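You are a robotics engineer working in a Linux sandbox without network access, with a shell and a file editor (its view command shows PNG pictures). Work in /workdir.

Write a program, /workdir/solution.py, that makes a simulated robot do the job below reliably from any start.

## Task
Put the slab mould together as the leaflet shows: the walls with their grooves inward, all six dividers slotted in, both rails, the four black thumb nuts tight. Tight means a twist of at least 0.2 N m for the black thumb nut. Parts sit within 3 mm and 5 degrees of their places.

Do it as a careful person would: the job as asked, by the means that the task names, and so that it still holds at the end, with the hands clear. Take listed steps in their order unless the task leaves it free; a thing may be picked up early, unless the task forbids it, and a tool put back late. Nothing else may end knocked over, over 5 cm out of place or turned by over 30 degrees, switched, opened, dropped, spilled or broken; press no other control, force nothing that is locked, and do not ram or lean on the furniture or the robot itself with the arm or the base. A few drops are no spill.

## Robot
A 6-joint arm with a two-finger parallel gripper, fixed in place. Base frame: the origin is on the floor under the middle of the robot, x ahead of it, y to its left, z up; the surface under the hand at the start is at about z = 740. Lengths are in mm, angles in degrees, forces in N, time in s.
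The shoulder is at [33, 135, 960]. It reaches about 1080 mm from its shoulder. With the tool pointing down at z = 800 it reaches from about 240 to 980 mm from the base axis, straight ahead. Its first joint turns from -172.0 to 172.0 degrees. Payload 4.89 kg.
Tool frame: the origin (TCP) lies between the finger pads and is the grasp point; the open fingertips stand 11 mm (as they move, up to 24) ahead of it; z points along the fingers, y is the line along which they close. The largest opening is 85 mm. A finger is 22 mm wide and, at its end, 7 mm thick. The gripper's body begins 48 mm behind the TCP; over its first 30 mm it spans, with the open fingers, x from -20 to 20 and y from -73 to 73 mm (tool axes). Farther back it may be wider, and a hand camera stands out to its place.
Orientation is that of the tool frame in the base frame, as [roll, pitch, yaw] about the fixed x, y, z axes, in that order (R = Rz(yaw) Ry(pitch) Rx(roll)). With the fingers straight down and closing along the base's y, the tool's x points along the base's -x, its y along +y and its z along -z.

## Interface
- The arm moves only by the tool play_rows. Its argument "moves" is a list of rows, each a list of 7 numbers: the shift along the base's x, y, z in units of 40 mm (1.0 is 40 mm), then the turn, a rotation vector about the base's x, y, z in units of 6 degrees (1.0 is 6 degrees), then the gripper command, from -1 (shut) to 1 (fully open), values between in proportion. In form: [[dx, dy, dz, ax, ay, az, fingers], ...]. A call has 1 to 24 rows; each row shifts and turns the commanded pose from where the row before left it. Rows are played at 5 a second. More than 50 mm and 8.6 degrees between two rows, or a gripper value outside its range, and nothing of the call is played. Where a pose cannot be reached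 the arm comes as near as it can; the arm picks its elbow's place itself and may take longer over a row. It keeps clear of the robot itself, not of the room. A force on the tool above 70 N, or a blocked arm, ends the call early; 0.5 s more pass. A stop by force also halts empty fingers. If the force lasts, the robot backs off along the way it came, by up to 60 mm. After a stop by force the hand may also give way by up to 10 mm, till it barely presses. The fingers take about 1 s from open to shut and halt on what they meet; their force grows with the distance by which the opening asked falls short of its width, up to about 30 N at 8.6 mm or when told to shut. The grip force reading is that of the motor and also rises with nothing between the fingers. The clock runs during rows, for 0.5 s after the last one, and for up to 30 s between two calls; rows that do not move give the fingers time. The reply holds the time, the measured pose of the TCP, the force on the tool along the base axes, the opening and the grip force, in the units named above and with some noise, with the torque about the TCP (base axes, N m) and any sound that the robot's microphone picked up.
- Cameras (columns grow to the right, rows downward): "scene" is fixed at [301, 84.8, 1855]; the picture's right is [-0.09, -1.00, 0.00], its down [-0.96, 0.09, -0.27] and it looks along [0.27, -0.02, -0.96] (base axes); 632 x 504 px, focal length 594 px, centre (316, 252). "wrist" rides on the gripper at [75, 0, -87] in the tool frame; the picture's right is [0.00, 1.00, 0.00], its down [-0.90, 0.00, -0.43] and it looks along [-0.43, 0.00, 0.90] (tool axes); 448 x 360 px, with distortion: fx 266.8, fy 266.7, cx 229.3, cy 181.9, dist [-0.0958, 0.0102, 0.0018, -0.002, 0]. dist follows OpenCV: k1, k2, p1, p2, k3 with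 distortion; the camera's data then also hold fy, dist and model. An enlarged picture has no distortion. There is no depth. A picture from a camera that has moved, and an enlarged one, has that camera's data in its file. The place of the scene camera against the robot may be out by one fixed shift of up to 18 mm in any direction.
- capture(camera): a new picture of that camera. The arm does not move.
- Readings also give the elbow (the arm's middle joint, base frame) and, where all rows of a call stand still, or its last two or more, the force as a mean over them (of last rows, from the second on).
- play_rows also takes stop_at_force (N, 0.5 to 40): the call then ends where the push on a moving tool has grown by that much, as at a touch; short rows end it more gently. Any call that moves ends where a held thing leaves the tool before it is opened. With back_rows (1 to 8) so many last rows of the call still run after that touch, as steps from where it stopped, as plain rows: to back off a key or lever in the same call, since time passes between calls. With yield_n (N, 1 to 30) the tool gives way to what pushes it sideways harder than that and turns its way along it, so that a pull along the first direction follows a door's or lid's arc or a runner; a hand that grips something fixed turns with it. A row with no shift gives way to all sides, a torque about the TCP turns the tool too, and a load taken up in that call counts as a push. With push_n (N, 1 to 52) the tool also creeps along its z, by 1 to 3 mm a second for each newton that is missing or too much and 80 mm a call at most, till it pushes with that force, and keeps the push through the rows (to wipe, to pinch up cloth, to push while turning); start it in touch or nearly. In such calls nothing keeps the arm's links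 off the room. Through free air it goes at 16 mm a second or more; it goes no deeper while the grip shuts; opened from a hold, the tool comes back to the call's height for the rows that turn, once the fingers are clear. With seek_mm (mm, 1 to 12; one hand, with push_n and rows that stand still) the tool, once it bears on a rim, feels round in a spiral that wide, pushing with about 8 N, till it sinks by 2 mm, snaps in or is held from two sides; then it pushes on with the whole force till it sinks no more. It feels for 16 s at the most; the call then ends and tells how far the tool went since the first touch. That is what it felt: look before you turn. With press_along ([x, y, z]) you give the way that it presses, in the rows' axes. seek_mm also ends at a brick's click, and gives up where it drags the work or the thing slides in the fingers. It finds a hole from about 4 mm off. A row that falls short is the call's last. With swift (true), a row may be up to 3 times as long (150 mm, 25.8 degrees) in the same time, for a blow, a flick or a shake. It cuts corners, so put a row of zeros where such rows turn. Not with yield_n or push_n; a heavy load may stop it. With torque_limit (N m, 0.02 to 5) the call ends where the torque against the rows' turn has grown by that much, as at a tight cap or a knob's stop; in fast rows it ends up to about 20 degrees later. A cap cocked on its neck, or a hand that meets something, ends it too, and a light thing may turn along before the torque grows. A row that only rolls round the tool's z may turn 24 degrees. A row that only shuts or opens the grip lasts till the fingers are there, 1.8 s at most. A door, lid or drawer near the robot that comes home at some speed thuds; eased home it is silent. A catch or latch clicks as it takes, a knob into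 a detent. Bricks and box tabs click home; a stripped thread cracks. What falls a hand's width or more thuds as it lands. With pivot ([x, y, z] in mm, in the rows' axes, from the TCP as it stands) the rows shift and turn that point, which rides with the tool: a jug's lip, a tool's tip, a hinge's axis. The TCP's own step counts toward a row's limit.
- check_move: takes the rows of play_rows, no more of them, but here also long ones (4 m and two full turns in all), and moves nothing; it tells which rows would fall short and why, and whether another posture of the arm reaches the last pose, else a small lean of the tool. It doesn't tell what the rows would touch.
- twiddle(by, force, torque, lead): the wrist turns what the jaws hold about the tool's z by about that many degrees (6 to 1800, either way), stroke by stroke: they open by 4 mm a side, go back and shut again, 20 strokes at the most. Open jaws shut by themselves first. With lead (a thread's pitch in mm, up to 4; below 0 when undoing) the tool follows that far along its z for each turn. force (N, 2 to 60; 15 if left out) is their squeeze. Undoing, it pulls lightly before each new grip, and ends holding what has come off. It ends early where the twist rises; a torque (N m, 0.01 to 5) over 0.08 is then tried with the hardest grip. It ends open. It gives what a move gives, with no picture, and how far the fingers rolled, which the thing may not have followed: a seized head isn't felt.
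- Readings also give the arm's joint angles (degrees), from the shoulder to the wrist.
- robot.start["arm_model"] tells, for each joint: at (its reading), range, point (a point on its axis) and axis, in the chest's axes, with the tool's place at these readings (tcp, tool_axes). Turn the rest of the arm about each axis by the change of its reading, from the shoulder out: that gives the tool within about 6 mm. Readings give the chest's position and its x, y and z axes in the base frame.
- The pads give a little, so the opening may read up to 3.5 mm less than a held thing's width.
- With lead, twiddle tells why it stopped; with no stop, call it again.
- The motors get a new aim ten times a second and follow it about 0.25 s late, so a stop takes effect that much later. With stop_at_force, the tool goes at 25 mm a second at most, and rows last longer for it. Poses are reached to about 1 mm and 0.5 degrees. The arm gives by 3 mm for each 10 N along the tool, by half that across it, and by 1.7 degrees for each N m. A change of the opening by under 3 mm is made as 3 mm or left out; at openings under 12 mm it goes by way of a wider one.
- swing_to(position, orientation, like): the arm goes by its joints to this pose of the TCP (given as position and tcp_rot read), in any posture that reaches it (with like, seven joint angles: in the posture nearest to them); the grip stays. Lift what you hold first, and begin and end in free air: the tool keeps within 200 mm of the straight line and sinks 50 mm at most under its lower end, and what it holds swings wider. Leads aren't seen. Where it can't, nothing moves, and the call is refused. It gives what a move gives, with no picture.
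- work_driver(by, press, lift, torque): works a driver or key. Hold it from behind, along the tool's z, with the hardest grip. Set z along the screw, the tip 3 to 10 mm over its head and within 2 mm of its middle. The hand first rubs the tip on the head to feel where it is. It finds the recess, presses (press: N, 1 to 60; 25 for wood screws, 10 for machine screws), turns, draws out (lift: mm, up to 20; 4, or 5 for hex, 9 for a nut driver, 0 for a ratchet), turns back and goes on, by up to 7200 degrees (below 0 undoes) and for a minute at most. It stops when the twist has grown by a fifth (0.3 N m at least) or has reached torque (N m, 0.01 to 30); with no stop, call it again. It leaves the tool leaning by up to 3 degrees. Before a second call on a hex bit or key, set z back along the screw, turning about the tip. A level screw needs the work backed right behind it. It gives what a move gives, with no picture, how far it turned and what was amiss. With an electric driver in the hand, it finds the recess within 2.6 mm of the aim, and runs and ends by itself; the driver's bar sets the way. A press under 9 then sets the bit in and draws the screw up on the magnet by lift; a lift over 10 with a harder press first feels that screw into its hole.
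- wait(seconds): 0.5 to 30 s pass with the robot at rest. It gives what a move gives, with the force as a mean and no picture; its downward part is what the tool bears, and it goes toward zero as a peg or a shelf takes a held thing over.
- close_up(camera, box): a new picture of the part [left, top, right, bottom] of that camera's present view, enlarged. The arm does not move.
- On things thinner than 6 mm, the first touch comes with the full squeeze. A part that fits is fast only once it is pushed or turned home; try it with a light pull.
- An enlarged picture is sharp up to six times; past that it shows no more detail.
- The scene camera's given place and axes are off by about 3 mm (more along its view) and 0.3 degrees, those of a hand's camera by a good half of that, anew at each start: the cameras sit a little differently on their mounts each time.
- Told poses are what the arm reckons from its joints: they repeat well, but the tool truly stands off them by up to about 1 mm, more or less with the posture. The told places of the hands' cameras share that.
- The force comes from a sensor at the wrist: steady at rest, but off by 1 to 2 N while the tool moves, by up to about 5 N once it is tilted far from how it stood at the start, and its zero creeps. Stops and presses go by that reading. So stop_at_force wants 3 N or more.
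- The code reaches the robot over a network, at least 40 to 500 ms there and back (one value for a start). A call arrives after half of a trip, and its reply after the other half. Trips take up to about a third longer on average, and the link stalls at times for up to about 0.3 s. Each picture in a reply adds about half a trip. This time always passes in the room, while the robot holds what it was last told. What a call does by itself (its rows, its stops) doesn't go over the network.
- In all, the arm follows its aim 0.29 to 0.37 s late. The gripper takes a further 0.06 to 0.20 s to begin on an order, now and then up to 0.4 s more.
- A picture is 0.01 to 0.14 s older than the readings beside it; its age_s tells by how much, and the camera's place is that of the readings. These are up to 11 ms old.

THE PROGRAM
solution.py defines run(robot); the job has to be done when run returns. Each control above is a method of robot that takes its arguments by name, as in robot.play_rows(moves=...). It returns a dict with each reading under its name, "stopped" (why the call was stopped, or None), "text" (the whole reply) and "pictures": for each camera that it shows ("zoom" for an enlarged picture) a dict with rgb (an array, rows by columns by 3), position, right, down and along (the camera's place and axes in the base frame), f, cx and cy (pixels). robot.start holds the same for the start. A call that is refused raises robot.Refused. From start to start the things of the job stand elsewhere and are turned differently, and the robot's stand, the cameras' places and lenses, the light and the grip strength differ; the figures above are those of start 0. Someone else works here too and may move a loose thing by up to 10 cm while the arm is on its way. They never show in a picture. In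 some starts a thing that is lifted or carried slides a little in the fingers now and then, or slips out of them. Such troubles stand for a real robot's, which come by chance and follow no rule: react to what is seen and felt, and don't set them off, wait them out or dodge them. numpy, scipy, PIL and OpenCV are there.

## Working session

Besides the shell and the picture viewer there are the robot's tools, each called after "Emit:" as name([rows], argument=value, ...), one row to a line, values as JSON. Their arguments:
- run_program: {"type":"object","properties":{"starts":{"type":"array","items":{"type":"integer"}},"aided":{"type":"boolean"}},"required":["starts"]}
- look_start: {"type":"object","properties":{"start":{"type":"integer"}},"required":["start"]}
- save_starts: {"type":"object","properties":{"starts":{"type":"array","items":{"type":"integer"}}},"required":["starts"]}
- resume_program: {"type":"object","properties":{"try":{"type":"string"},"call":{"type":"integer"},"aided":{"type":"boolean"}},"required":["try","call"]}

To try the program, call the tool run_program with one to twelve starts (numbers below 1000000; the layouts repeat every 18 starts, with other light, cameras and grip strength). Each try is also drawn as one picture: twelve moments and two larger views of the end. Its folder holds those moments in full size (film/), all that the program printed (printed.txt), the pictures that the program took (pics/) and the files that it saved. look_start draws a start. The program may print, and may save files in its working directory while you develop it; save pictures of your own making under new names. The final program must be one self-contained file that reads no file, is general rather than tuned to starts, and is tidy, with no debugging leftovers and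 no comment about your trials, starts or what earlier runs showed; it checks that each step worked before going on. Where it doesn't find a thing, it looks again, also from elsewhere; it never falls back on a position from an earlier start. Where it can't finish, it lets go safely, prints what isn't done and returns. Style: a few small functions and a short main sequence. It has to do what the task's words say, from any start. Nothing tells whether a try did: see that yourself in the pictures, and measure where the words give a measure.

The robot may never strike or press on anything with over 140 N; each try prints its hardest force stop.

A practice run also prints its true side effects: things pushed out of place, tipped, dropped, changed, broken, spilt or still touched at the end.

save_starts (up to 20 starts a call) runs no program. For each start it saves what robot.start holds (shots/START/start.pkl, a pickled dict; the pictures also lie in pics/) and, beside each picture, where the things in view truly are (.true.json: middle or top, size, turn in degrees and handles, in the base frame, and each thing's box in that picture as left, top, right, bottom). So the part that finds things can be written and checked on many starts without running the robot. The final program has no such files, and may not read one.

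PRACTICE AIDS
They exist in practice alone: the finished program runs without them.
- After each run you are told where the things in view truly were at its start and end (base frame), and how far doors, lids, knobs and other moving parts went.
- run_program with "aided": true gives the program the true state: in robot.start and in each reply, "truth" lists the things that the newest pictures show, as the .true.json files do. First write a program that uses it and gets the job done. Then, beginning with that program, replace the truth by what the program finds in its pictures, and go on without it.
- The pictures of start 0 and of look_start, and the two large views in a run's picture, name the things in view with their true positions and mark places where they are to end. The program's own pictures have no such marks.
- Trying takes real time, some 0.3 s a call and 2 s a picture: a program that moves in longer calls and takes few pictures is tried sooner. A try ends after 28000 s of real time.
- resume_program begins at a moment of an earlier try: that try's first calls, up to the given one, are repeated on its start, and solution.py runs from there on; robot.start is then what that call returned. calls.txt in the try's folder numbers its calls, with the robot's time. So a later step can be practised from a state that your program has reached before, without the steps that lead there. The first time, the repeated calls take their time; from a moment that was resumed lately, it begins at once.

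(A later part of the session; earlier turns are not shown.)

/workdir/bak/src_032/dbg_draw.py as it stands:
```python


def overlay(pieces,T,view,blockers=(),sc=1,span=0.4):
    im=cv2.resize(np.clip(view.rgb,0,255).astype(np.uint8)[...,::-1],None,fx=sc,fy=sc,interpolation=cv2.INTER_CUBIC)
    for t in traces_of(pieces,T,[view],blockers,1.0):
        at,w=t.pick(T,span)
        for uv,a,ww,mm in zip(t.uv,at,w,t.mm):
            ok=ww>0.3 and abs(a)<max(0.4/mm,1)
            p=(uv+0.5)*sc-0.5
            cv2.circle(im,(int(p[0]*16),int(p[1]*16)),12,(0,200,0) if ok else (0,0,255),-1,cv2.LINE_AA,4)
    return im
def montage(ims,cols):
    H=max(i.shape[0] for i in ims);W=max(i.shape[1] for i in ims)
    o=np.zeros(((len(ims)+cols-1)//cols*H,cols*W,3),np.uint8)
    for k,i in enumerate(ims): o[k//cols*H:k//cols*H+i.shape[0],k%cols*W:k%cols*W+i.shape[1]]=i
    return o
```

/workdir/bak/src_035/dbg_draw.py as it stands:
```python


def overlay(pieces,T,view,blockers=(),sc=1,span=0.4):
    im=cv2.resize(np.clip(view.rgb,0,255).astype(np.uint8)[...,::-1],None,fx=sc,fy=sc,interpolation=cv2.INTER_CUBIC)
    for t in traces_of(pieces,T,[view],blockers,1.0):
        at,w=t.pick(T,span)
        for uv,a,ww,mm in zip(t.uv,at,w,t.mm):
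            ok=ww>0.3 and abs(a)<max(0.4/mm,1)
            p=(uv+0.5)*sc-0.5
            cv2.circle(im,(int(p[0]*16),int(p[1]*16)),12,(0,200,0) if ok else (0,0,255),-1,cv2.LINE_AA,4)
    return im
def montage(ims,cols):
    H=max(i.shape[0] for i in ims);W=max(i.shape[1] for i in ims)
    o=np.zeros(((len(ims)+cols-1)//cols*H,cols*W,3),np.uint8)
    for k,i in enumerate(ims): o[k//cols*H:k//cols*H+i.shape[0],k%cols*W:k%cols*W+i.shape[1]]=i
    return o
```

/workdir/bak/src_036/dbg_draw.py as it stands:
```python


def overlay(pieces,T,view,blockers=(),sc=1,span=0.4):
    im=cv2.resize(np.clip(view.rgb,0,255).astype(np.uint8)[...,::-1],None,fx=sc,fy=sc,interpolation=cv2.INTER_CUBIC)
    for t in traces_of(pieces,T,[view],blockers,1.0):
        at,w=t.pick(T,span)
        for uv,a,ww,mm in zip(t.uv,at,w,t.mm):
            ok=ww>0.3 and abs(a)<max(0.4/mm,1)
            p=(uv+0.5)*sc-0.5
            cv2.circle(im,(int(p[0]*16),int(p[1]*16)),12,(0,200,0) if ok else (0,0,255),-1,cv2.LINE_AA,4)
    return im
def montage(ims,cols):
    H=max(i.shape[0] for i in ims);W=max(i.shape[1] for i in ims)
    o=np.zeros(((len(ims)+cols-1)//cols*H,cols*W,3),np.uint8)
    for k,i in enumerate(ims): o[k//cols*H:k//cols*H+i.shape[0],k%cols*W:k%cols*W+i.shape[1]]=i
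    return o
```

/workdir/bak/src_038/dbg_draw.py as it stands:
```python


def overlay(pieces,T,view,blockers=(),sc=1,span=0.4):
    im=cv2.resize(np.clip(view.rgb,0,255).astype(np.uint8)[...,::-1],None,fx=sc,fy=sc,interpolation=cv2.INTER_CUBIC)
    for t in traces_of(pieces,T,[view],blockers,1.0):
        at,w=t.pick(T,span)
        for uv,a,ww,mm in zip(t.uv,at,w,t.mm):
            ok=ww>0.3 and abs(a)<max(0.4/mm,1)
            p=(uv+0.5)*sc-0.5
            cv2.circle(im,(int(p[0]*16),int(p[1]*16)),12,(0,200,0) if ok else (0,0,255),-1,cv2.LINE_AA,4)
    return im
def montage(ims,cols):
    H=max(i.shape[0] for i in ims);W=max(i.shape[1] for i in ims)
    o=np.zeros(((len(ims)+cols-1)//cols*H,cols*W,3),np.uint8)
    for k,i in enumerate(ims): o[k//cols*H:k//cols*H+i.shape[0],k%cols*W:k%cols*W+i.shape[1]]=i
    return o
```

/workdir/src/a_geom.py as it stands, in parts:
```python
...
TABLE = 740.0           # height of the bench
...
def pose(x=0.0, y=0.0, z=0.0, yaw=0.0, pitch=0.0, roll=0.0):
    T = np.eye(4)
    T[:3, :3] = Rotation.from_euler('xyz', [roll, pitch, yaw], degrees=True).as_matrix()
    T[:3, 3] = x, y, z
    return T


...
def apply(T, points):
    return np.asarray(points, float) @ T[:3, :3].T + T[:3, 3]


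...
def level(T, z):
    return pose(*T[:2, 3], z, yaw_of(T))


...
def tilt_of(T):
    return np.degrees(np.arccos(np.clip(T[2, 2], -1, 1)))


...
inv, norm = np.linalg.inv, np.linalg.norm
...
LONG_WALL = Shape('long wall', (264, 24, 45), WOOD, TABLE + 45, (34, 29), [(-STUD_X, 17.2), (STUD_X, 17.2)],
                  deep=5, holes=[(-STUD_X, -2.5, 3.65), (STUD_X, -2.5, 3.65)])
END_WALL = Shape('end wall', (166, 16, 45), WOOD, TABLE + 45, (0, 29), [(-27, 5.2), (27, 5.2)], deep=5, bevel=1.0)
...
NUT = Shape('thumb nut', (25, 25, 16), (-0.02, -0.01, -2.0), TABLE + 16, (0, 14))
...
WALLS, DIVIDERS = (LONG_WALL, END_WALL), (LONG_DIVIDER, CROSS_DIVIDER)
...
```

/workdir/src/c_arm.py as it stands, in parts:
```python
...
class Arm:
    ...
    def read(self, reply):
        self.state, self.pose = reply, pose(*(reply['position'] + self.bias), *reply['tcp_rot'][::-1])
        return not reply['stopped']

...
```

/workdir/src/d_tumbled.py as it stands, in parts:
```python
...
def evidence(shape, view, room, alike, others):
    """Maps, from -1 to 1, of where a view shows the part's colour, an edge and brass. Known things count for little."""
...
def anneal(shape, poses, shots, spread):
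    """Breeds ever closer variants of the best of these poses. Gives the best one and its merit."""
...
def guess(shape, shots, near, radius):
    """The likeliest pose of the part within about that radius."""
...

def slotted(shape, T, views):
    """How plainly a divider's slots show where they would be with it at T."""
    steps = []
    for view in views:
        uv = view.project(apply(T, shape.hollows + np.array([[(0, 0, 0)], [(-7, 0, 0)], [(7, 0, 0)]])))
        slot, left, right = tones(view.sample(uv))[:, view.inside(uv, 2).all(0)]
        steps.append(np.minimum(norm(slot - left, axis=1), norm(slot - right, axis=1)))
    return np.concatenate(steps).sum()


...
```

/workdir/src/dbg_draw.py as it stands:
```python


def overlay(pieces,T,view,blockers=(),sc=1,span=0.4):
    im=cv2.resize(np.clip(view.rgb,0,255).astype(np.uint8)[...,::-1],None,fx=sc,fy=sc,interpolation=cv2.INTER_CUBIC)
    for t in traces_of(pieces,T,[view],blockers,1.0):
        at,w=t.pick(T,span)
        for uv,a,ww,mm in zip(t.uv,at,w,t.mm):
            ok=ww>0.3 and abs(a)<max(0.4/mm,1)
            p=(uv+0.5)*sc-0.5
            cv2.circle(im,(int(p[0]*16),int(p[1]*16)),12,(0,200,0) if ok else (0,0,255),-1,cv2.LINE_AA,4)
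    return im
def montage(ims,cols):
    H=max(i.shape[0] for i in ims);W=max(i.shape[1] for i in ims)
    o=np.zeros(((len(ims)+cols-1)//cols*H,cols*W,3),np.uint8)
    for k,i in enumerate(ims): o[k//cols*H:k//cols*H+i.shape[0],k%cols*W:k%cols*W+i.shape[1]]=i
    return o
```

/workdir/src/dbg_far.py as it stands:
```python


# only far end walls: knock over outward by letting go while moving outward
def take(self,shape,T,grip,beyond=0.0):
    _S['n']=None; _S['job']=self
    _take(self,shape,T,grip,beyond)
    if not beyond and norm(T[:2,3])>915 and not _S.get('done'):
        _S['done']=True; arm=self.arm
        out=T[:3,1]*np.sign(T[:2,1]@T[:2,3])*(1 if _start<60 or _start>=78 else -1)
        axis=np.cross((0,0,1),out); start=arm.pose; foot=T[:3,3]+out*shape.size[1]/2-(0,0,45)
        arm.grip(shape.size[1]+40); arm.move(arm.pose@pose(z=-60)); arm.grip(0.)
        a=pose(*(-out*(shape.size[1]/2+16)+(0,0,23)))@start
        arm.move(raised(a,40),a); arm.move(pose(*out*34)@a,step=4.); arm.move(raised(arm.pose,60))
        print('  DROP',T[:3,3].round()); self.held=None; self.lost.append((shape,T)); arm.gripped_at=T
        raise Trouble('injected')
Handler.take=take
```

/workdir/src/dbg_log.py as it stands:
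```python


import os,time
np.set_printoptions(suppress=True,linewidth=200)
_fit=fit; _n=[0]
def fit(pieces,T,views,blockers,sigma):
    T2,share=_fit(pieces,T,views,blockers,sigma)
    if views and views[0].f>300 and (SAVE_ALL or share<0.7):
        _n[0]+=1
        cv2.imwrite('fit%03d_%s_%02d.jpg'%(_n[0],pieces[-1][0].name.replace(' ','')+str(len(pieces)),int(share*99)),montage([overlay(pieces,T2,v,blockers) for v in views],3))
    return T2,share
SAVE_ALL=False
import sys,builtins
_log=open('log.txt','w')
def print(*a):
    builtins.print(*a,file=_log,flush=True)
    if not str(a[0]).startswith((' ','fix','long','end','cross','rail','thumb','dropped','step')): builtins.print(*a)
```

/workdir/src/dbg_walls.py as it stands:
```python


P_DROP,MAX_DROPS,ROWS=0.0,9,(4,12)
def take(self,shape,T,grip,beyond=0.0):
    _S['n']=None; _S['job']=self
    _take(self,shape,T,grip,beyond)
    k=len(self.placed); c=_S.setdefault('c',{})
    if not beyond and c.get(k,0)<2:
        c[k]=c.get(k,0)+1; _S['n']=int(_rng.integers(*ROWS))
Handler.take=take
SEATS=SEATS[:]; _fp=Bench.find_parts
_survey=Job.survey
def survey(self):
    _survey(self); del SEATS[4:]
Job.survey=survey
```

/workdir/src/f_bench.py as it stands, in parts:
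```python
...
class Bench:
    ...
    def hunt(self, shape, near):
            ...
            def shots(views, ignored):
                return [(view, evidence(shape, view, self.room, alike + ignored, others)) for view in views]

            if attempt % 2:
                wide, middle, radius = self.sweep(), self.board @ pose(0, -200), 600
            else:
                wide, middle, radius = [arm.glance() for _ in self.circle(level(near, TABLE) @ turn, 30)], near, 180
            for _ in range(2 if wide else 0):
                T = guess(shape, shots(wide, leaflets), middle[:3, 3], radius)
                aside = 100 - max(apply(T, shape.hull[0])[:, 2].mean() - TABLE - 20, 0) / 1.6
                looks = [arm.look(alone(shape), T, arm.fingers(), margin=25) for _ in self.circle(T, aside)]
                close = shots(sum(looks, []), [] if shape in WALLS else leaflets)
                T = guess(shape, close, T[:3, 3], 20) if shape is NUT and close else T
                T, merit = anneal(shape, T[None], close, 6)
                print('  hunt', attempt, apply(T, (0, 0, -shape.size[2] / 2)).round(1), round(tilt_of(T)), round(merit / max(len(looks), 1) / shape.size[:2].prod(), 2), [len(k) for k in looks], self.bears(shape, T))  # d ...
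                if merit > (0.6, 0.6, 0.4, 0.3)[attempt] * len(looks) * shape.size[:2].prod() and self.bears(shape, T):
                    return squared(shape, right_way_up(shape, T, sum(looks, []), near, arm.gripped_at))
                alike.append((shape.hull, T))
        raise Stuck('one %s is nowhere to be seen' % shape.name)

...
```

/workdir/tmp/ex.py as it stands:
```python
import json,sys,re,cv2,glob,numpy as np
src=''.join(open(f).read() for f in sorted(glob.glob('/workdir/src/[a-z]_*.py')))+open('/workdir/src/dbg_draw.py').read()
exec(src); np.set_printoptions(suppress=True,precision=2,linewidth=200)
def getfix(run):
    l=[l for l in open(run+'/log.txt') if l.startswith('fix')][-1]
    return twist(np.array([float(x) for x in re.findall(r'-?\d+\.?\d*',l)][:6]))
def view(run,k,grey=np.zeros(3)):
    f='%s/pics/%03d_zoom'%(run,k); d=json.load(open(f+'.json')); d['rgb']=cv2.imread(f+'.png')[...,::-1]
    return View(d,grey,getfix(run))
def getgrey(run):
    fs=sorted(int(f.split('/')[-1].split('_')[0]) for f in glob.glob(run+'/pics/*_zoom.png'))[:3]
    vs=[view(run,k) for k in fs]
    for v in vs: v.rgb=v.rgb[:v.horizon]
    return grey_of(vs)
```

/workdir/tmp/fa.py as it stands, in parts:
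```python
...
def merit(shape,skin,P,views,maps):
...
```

```bash
cd /workdir && cat > tmp/h1.py <<'E'
exec(open('/workdir/tmp/ex.py').read())
import glob
run='runs/042_start70'
ks=sorted(int(f.split('/')[-1].split('_')[0]) for f in glob.glob(run+'/pics/*_zoom.png'))
ks=[k for k in ks if 184<=k<=200]
grey=getgrey(run); vs=[view(run,k,grey) for k in ks]
for k,v in zip(ks,vs): print(k,v.told[:3,3].round(),round(v.f),v.size)
vs=[v for v in vs if 400<v.f<900][:6]
cv2.imwrite('tmp/v.png',np.vstack([np.hstack([v.rgb[...,::-1].astype(np.uint8) for v in vs[k:k+3]]) for k in (0,3)]))
room=pose(1130,560,740,-88)
true=pose(965,125,785,95)
for name,alike in (('open',[]),):
    sh=[(v,evidence(LONG_WALL,v,room,alike,[])) for v in vs]
    for roll in (0,45,90,105,-75):
        m=pose(z=-22.5); T,me=anneal(LONG_WALL,(pose(4*(roll!=0),0,-6*(roll!=0))@true@m@pose(roll=roll)@inv(m))[None],sh,6)
        print(name,roll,apply(T,(0,0,-22.5)).round(1),round(tilt_of(T)),round(me/3/264/24,2))
E
python3 tmp/h1.py
```

```text
184 [ 832.   -9. 1051.] 233 [448 358]
186 [ 754.  123. 1050.] 625 [448 358]
187 [ 754.  123. 1050.] 646 [448 358]
190 [ 664.    2. 1048.] 641 [448 358]
191 [ 664.    2. 1048.] 640 [448 358]
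193 [ 786. -155. 1022.] 630 [448 358]
194 [ 786. -155. 1022.] 650 [448 358]
open 0 [964.  129.6 761.8] 1 2.18
open 45 [971.3 130.3 755.8] 77 2.11
open 90 [971.1 130.6 755.8] 77 2.11
open 105 [970.9 130.6 756.2] 76 2.11
open -75 [972.4 130.1 754.6] 99 2.21
```

View /workdir/tmp/v.png

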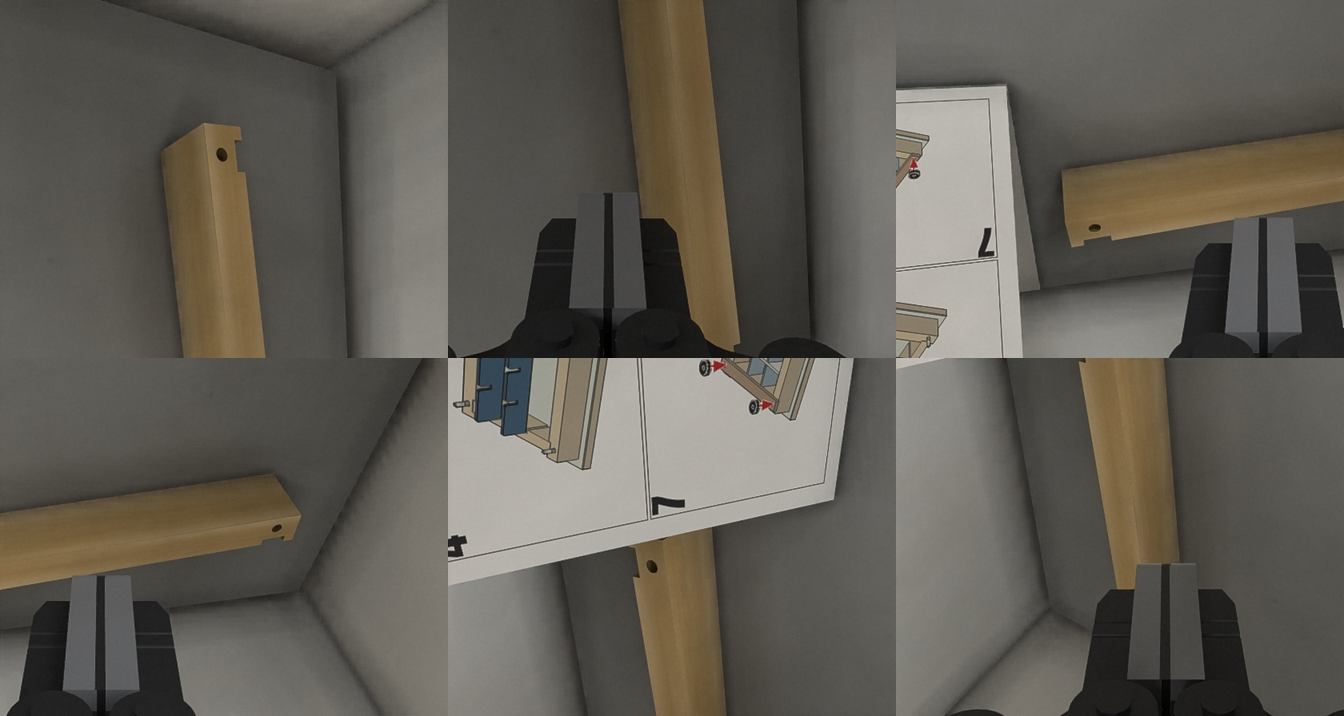

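```bash
cd /workdir && python3 - <<'E'
p='src/f_bench.py'; s=open(p).read()
old=s[s.index("                close = shots(sum(looks, []), [] if"):s.index("                print('  hunt'")]
new='''                T, merit = refine(shape, T, shots(sum(looks, []), [] if shape in WALLS else leaflets))
'''
s=s.replace(old,new); open(p,'w').write(s)
p='src/d_tumbled.py'; s=open(p).read()
s=s.replace('''def slotted(shape, T, views):''','''def refine(shape, T, shots):
    """The best fit near T and its merit. From one side a wall looks much the same lying as standing, its usual way."""
    starts = [guess(shape, shots, T[:3, 3], 20) if shape is NUT and shots else T]
    if shape in WALLS:
        starts.append(level(T @ pose(z=-shape.size[2] / 2), TABLE + shape.size[2]))
    fits = [anneal(shape, start[None], shots, 6) for start in starts]
    return max(fits, key=lambda one: one[1] * (1 + one[0][2, 2] ** 2 / 20))


def slotted(shape, T, views):''')
open(p,'w').write(s)
p='src/dbg_far.py'; s=open(p).read()
s=s.replace("pose(*out*34)@a","pose(*out*(34 if shape is END_WALL or _start<90 else 50))@a").replace("(0,0,23)","(0,0,23+2*(shape is LONG_WALL))")
open(p,'w').write(s)
E
awk 'length>120 && !/# dbg$/' src/[a-z]_*.py; ./build.sh src/dbg_draw.py src/dbg_log.py src/dbg_inject.py src/dbg_walls.py src/dbg_far.py
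```

```text
1727 solution.py
```

Emit:
run_program(starts=[70,83,106,107,89,71], aided=true)

```text
start 70: the program ran to its end; ended at 929 s after 452 calls; force stops 0; side effects: none; picture: runs/043_start70/film.png
truly, at the start (base frame, mm): slab mould base middle [616.0, -276.0, 784.0], turned -166.0 degrees; long wall middle [512.0, -34.0, 762.0], turned -172.0 degrees; end wall middle [831.0, -488.0, 762.0], turned 86.0 degrees; long divider middle [734.0, -552.0, 769.0], turned -91.0 degrees; clamp rail middle [701.0, 69.0, 756.0], turned -91.0 degrees; long wall middle [964.0, 125.0, 762.0], turned 95.0 degrees; end wall middle [892.0, -552.0, 762.0], turned -90.0 degrees; long divider middle [768.0, -552.0, 769.0], turned -91.0 degrees; clamp rail middle [755.0, 69.0, 756.0], turned -91.0 degrees; cross divider middle [598.0, -550.0, 769.0], turned -91.0 degrees; cross divider middle [632.0, -550.0, 769.0], turned -91.0 degrees; cross divider middle [666.0, -551.0, 769.0], turned -91.0 degrees; cross divider middle [700.0, -551.0, 769.0], turned -91.0 degrees; black thumb nut middle [610.0, 185.0, 748.0], turned -94.0 degrees; black thumb nut middle [754.0, -87.0, 748.0], turned 129.0 degrees; black thumb nut middle [823.0, -146.0, 748.0], turned 2.0 degrees
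truly, at the end (base frame, mm): slab mould base middle [616.0, -276.0, 784.0], turned -166.0 degrees; long wall middle [593.0, -189.0, 782.0], turned 14.0 degrees; end wall middle [728.0, -248.0, 782.0], turned -76.0 degrees; long divider middle [734.0, -552.0, 769.0], turned -91.0 degrees; clamp rail middle [701.0, 69.0, 756.0], turned -91.0 degrees; long wall middle [638.0, -365.0, 782.0], turned -166.0 degrees; end wall middle [504.0, -306.0, 782.0], turned -76.0 degrees; long divider middle [768.0, -552.0, 769.0], turned -91.0 degrees; clamp rail middle [755.0, 69.0, 756.0], turned -91.0 degrees; cross divider middle [598.0, -550.0, 769.0], turned -91.0 degrees; cross divider middle [632.0, -550.0, 769.0], turned -91.0 degrees; cross divider middle [666.0, -551.0, 769.0], turned -91.0 degrees; cross divider middle [700.0, -551.0, 769.0], turned -91.0 degrees; black thumb nut middle [610.0, 185.0, 748.0], turned -94.0 degrees; black thumb nut middle [754.0, -87.0, 748.0], turned 129.0 degrees; black thumb nut middle [823.0, -146.0, 748.0], turned 2.0 degrees
The mould is together and its nuts are tight.

start 83: the program ran to its end; ended at 699 s after 387 calls; force stops 0; side effects: none; picture: runs/043_start83/film.png
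truly, at the start (base frame, mm): slab mould base middle [619.0, 144.0, 784.0], turned -179.0 degrees; long wall middle [416.0, 471.0, 762.0], turned -39.0 degrees; end wall middle [790.0, -137.0, 762.0], turned -92.0 degrees; long divider middle [627.0, -135.0, 769.0], turned -85.0 degrees; clamp rail middle [648.0, 475.0, 756.0], turned -78.0 degrees; long wall middle [577.0, 501.0, 762.0], turned 90.0 degrees; long divider middle [660.0, -132.0, 769.0], turned -85.0 degrees; clamp rail middle [701.0, 486.0, 756.0], turned -78.0 degrees; cross divider middle [491.0, -148.0, 769.0], turned -85.0 degrees; cross divider middle [525.0, -145.0, 769.0], turned -85.0 degrees; cross divider middle [559.0, -141.0, 769.0], turned -85.0 degrees; cross divider middle [593.0, -138.0, 769.0], turned -85.0 degrees; black thumb nut middle [808.0, 575.0, 748.0], turned 69.0 degrees; black thumb nut middle [680.0, 319.0, 748.0], turned 70.0 degrees; black thumb nut middle [618.0, 312.0, 748.0], turned -9.0 degrees; black thumb nut middle [568.0, 301.0, 748.0], turned 46.0 degrees
truly, at the end (base frame, mm): slab mould base middle [619.0, 144.0, 784.0], turned -179.0 degrees; long wall middle [621.0, 53.0, 782.0], turned -179.0 degrees; end wall middle [735.0, 146.0, 782.0], turned -89.0 degrees; long divider middle [627.0, -135.0, 769.0], turned -85.0 degrees; clamp rail middle [648.0, 475.0, 756.0], turned -78.0 degrees; long wall middle [617.0, 234.0, 782.0], turned 1.0 degrees; end wall middle [950.0, -109.0, 750.0], turned -25.0 degrees; long divider middle [660.0, -132.0, 769.0], turned -85.0 degrees; clamp rail middle [701.0, 486.0, 756.0], turned -78.0 degrees; cross divider middle [491.0, -148.0, 769.0], turned -85.0 degrees; cross divider middle [525.0, -145.0, 769.0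], turned -85.0 degrees; cross divider middle [559.0, -141.0, 769.0], turned -85.0 degrees; cross divider middle [593.0, -138.0, 769.0], turned -85.0 degrees; black thumb nut middle [808.0, 575.0, 748.0], turned 69.0 degrees; black thumb nut middle [680.0, 319.0, 748.0], turned 70.0 degrees; black thumb nut middle [618.0, 312.0, 748.0], turned -9.0 degrees
Stopped: one end wall is nowhere to be seen. Not in place: end wall.

start 106: the program ran to its end; ended at 612 s after 357 calls; force stops 0; side effects: none; picture: runs/043_start106/film.png
truly, at the start (base frame, mm): slab mould base middle [616.0, -276.0, 784.0], turned -166.0 degrees; long wall middle [512.0, -34.0, 762.0], turned -172.0 degrees; end wall middle [831.0, -488.0, 762.0], turned 86.0 degrees; long divider middle [734.0, -552.0, 769.0], turned -91.0 degrees; clamp rail middle [701.0, 69.0, 756.0], turned -91.0 degrees; long wall middle [964.0, 125.0, 762.0], turned 95.0 degrees; end wall middle [892.0, -552.0, 762.0], turned -90.0 degrees; long divider middle [768.0, -552.0, 769.0], turned -91.0 degrees; clamp rail middle [755.0, 69.0, 756.0], turned -91.0 degrees; cross divider middle [598.0, -550.0, 769.0], turned -91.0 degrees; cross divider middle [632.0, -550.0, 769.0], turned -91.0 degrees; cross divider middle [666.0, -551.0, 769.0], turned -91.0 degrees; cross divider middle [700.0, -551.0, 769.0], turned -91.0 degrees; black thumb nut middle [610.0, 185.0, 748.0], turned -94.0 degrees; black thumb nut middle [754.0, -87.0, 748.0], turned 129.0 degrees; black thumb nut middle [823.0, -146.0, 748.0], turned 2.0 degrees
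truly, at the end (base frame, mm): slab mould base middle [616.0, -276.0, 784.0], turned -166.0 degrees; long wall middle [592.0, -188.0, 782.0], turned 14.0 degrees; end wall middle [728.0, -247.0, 782.0], turned -75.0 degrees; long divider middle [734.0, -552.0, 769.0], turned -91.0 degrees; clamp rail middle [701.0, 69.0, 756.0], turned -91.0 degrees; long wall middle [638.0, -364.0, 782.0], turned -166.0 degrees; end wall middle [503.0, -305.0, 782.0], turned 105.0 degrees; long divider middle [768.0, -552.0, 769.0], turned -91.0 degrees; clamp rail middle [755.0, 69.0, 756.0], turned -91.0 degrees; cross divider middle [598.0, -550.0, 769.0], turned -91.0 degrees; cross divider middle [632.0, -550.0, 769.0], turned -91.0 degrees; cross divider middle [666.0, -551.0, 769.0], turned -91.0 degrees; cross divider middle [700.0, -551.0, 769.0], turned -91.0 degrees; black thumb nut middle [610.0, 185.0, 748.0], turned -94.0 degrees; black thumb nut middle [754.0, -87.0, 748.0], turned 129.0 degrees; black thumb nut middle [823.0, -146.0, 748.0], turned 2.0 degrees
The mould is together and its nuts are tight.

start 107: the program ran to its end; ended at 610 s after 334 calls; force stops 0; side effects: none; picture: runs/043_start107/film.png
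truly, at the start (base frame, mm): slab mould base middle [600.0, -397.0, 784.0], turned -147.0 degrees; long wall middle [519.0, -171.0, 762.0], turned 56.0 degrees; end wall middle [455.0, -661.0, 762.0], turned -136.0 degrees; long divider middle [366.0, -601.0, 769.0], turned -139.0 degrees; clamp rail middle [842.0, -170.0, 756.0], turned -136.0 degrees; long wall middle [1070.0, -255.0, 762.0], turned 128.0 degrees; end wall middle [505.0, -723.0, 762.0], turned -126.0 degrees; long divider middle [389.0, -627.0, 769.0], turned -139.0 degrees; clamp rail middle [879.0, -209.0, 756.0], turned -136.0 degrees; cross divider middle [277.0, -498.0, 769.0], turned -139.0 degrees; cross divider middle [300.0, -524.0, 769.0], turned -139.0 degrees; cross divider middle [322.0, -549.0, 769.0], turned -139.0 degrees; cross divider middle [344.0, -575.0, 769.0], turned -139.0 degrees; black thumb nut middle [764.0, -117.0, 748.0], turned 163.0 degrees; black thumb nut middle [797.0, -75.0, 748.0], turned 0.0 degrees; black thumb nut middle [669.0, -123.0, 748.0], turned -38.0 degrees
truly, at the end (base frame, mm): slab mould base middle [600.0, -397.0, 784.0], turned -147.0 degrees; long wall middle [550.0, -320.0, 782.0], turned 33.0 degrees; end wall middle [697.0, -334.0, 782.0], turned -57.0 degrees; long divider middle [366.0, -601.0, 769.0], turned -139.0 degrees; clamp rail middle [842.0, -170.0, 756.0], turned -136.0 degrees; long wall middle [650.0, -473.0, 782.0], turned -147.0 degrees; end wall middle [502.0, -461.0, 782.0], turned 123.0 degrees; long divider middle [389.0, -627.0, 769.0], turned -139.0 degrees; clamp rail middle [879.0, -209.0, 756.0], turned -136.0 degrees; cross divider middle [277.0, -498.0, 769.0], turned -139.0 degrees; cross divider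 middle [300.0, -524.0, 769.0], turned -139.0 degrees; cross divider middle [322.0, -549.0, 769.0], turned -139.0 degrees; cross divider middle [344.0, -575.0, 769.0], turned -139.0 degrees; black thumb nut middle [764.0, -117.0, 748.0], turned 163.0 degrees; black thumb nut middle [797.0, -75.0, 748.0], turned 0.0 degrees; black thumb nut middle [669.0, -123.0, 748.0], turned -38.0 degrees
The mould is together and its nuts are tight.

start 89: the program ran to its end; ended at 535 s after 381 calls; force stops 0; side effects: none; picture: runs/043_start89/film.png
truly, at the start (base frame, mm): slab mould base middle [600.0, -397.0, 784.0], turned -147.0 degrees; long wall middle [519.0, -171.0, 762.0], turned 56.0 degrees; end wall middle [455.0, -661.0, 762.0], turned -136.0 degrees; long divider middle [366.0, -601.0, 769.0], turned -139.0 degrees; clamp rail middle [842.0, -171.0, 756.0], turned -136.0 degrees; long wall middle [1070.0, -255.0, 762.0], turned 128.0 degrees; end wall middle [505.0, -723.0, 762.0], turned -126.0 degrees; long divider middle [388.0, -627.0, 769.0], turned -139.0 degrees; clamp rail middle [879.0, -209.0, 756.0], turned -136.0 degrees; cross divider middle [277.0, -498.0, 769.0], turned -139.0 degrees; cross divider middle [300.0, -524.0, 769.0], turned -139.0 degrees; cross divider middle [322.0, -550.0, 769.0], turned -139.0 degrees; cross divider middle [344.0, -575.0, 769.0], turned -139.0 degrees; black thumb nut middle [764.0, -117.0, 748.0], turned 163.0 degrees; black thumb nut middle [797.0, -75.0, 748.0], turned 0.0 degrees; black thumb nut middle [669.0, -123.0, 748.0], turned -38.0 degrees
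truly, at the end (base frame, mm): slab mould base middle [600.0, -397.0, 784.0], turned -147.0 degrees; long wall middle [550.0, -321.0, 782.0], turned 33.0 degrees; end wall middle [697.0, -334.0, 782.0], turned -57.0 degrees; long divider middle [366.0, -601.0, 769.0], turned -139.0 degrees; clamp rail middle [842.0, -171.0, 756.0], turned -136.0 degrees; long wall middle [649.0, -474.0, 782.0], turned -147.0 degrees; end wall middle [503.0, -461.0, 782.0], turned 123.0 degrees; long divider middle [388.0, -627.0, 769.0], turned -139.0 degrees; clamp rail middle [879.0, -209.0, 756.0], turned -136.0 degrees; cross divider middle [277.0, -498.0, 769.0], turned -139.0 degrees; cross divider middle [300.0, -524.0, 769.0], turned -139.0 degrees; cross divider middle [322.0, -550.0, 769.0], turned -139.0 degrees; cross divider middle [344.0, -575.0, 769.0], turned -139.0 degrees; black thumb nut middle [764.0, -117.0, 748.0], turned 163.0 degrees; black thumb nut middle [797.0, -75.0, 748.0], turned 0.0 degrees; black thumb nut middle [669.0, -123.0, 748.0], turned -38.0 degrees
The mould is together and its nuts are tight.

start 71: the program ran to its end; ended at 638 s after 366 calls; force stops 0; side effects: none; picture: runs/043_start71/film.png
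truly, at the start (base frame, mm): slab mould base middle [600.0, -397.0, 784.0], turned -147.0 degrees; long wall middle [519.0, -171.0, 762.0], turned 56.0 degrees; end wall middle [455.0, -661.0, 762.0], turned -136.0 degrees; long divider middle [366.0, -601.0, 769.0], turned -139.0 degrees; clamp rail middle [842.0, -170.0, 756.0], turned -136.0 degrees; long wall middle [1070.0, -255.0, 762.0], turned 128.0 degrees; end wall middle [505.0, -723.0, 762.0], turned -126.0 degrees; long divider middle [389.0, -627.0, 769.0], turned -139.0 degrees; clamp rail middle [879.0, -209.0, 756.0], turned -136.0 degrees; cross divider middle [277.0, -498.0, 769.0], turned -139.0 degrees; cross divider middle [300.0, -524.0, 769.0], turned -139.0 degrees; cross divider middle [322.0, -549.0, 769.0], turned -139.0 degrees; cross divider middle [344.0, -575.0, 769.0], turned -139.0 degrees; black thumb nut middle [764.0, -117.0, 748.0], turned 163.0 degrees; black thumb nut middle [797.0, -75.0, 748.0], turned 0.0 degrees; black thumb nut middle [669.0, -123.0, 748.0], turned -38.0 degrees
truly, at the end (base frame, mm): slab mould base middle [598.0, -395.0, 784.0], turned -146.0 degrees; long wall middle [547.0, -320.0, 782.0], turned 34.0 degrees; end wall middle [694.0, -330.0, 782.0], turned -56.0 degrees; long divider middle [366.0, -601.0, 769.0], turned -139.0 degrees; clamp rail middle [842.0, -170.0, 756.0], turned -136.0 degrees; long wall middle [649.0, -471.0, 782.0], turned -146.0 degrees; end wall middle [501.0, -460.0, 782.0], turned 124.0 degrees; long divider middle [389.0, -627.0, 769.0], turned -139.0 degrees; clamp rail middle [879.0, -209.0, 756.0], turned -136.0 degrees; cross divider middle [277.0, -498.0, 769.0], turned -139.0 degrees; cross divider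 middle [300.0, -524.0, 769.0], turned -139.0 degrees; cross divider middle [322.0, -549.0, 769.0], turned -139.0 degrees; cross divider middle [344.0, -575.0, 769.0], turned -139.0 degrees; black thumb nut middle [764.0, -117.0, 748.0], turned 163.0 degrees; black thumb nut middle [797.0, -75.0, 748.0], turned 0.0 degrees; black thumb nut middle [669.0, -123.0, 748.0], turned -38.0 degrees
The mould is together and its nuts are tight.
```

```bash
cd /workdir; ls; cat final.sh; wc -l src/*.py; ls runs | tail -12
```

```text
__pycache__
bak
build.sh
final.sh
pics
runs
shots
solution.py
src
start0
tmp
#!/bin/bash
cd /workdir; cat src/[a-z]_*.py | grep -v '# dbg$' > solution.py; python3 -m py_compile solution.py && wc -l solution.py
   182 src/a_geom.py
   215 src/b_vision.py
   194 src/c_arm.py
    86 src/d_survey.py
   148 src/d_tumbled.py
    10 src/dbg_drag.py
    16 src/dbg_draw.py
    53 src/dbg_drop.py
    16 src/dbg_far.py
    79 src/dbg_inject.py
    17 src/dbg_log.py
     5 src/dbg_nonut.py
    20 src/dbg_nut.py
    19 src/dbg_off.py
    18 src/dbg_reach.py
    16 src/dbg_rec1.py
    50 src/dbg_slide.py
    31 src/dbg_steps.py
    45 src/dbg_topple.py
    19 src/dbg_truth.py
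    15 src/dbg_walls.py
   148 src/e_plan.py
   243 src/f_bench.py
   235 src/g_hand.py
   133 src/h_job.py
  2013 total
042_start74
042_start84
042_start92
042_start93
042_start95
042_start96
043_start106
043_start107
043_start70
043_start71
043_start83
043_start89
```

```bash
cd /workdir; for s in 70 83 106 107 89 71; do echo "=== $s"; grep -v '^ ' runs/043_start$s/log.txt | tail -40 | cut -c1-200; done | head -260
```

```text
=== 70
fix [-0.32  2.89 -0.04 -0.16  0.02  0.08  0.64  4.05  0.   -0.01 -0.02 -0.3 ] [0.23 0.09 0.27 0.21 0.27 0.27]
step long wall 107.9
step long wall 203.0
long wall: injected
step end wall 368.2
step end wall 446.1
end wall: the end wall needs a better grip
end wall: stopped in row 7: the held thing left the tool
end wall: stopped in row 5: the held thing left the tool
The mould is together and its nuts are tight.
=== 83
fix [-1.01 -1.76 -1.84  0.01  0.08  0.04  0.22 -2.    0.    0.07  0.02  0.02] [0.19 0.24 0.3  0.17 0.3  0.1 ]
step long wall 87.6
step long wall 163.0
step end wall 237.4
step end wall 297.0
end wall: injected
Stopped: one end wall is nowhere to be seen. Not in place: end wall.
=== 106
fix [ 1.05 -0.79  4.83 -0.05  0.19 -0.15  0.5   1.41  0.   -0.01  0.09  0.22] [2.44 0.34 0.17 0.24 0.2  0.34]
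fix [ 1.18 -0.53  4.99 -0.01  0.19 -0.2   0.42  1.3   0.   -0.02  0.02  0.26] [0.23 0.13 0.17 0.18 0.24]
step long wall 102.1
step long wall 202.3
long wall: injected
step end wall 394.7
step end wall 477.4
end wall: the end wall needs a better grip
The mould is together and its nuts are tight.
=== 107
fix [ 0.24  0.79 -0.06  0.03 -0.06  0.06 -0.18  0.25 -0.   -0.09 -0.25 -0.06] [0.25 0.37 0.18 0.38 0.35 0.34]
step long wall 111.2
step long wall 204.8
long wall: injected
long wall: the long wall needs a better grip
step end wall 429.6
step end wall 514.2
The mould is together and its nuts are tight.
=== 89
fix [ 0.51 -0.82 -4.51 -0.02 -0.11  0.02  1.58 -1.16 -0.   -0.06 -0.07 -0.04] [0.24 0.23 0.36 0.36 0.22 0.12]
step long wall 86.7
step long wall 173.8
long wall: injected
long wall: the long wall needs a better grip
step end wall 373.4
step end wall 458.1
The mould is together and its nuts are tight.
=== 71
fix [-2.29 -0.05  1.82  0.09 -0.17  0.02 -1.61  3.75  0.   -0.12 -0.28 -0.04] [0.22 0.22 0.2  0.23 0.44 0.24]
step long wall 97.2
long wall: the fingers missed the long wall
step long wall 266.0
long wall: injected
long wall: the long wall needs a better grip
step end wall 490.1
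step end wall 557.8
The mould is together and its nuts are tight.
```

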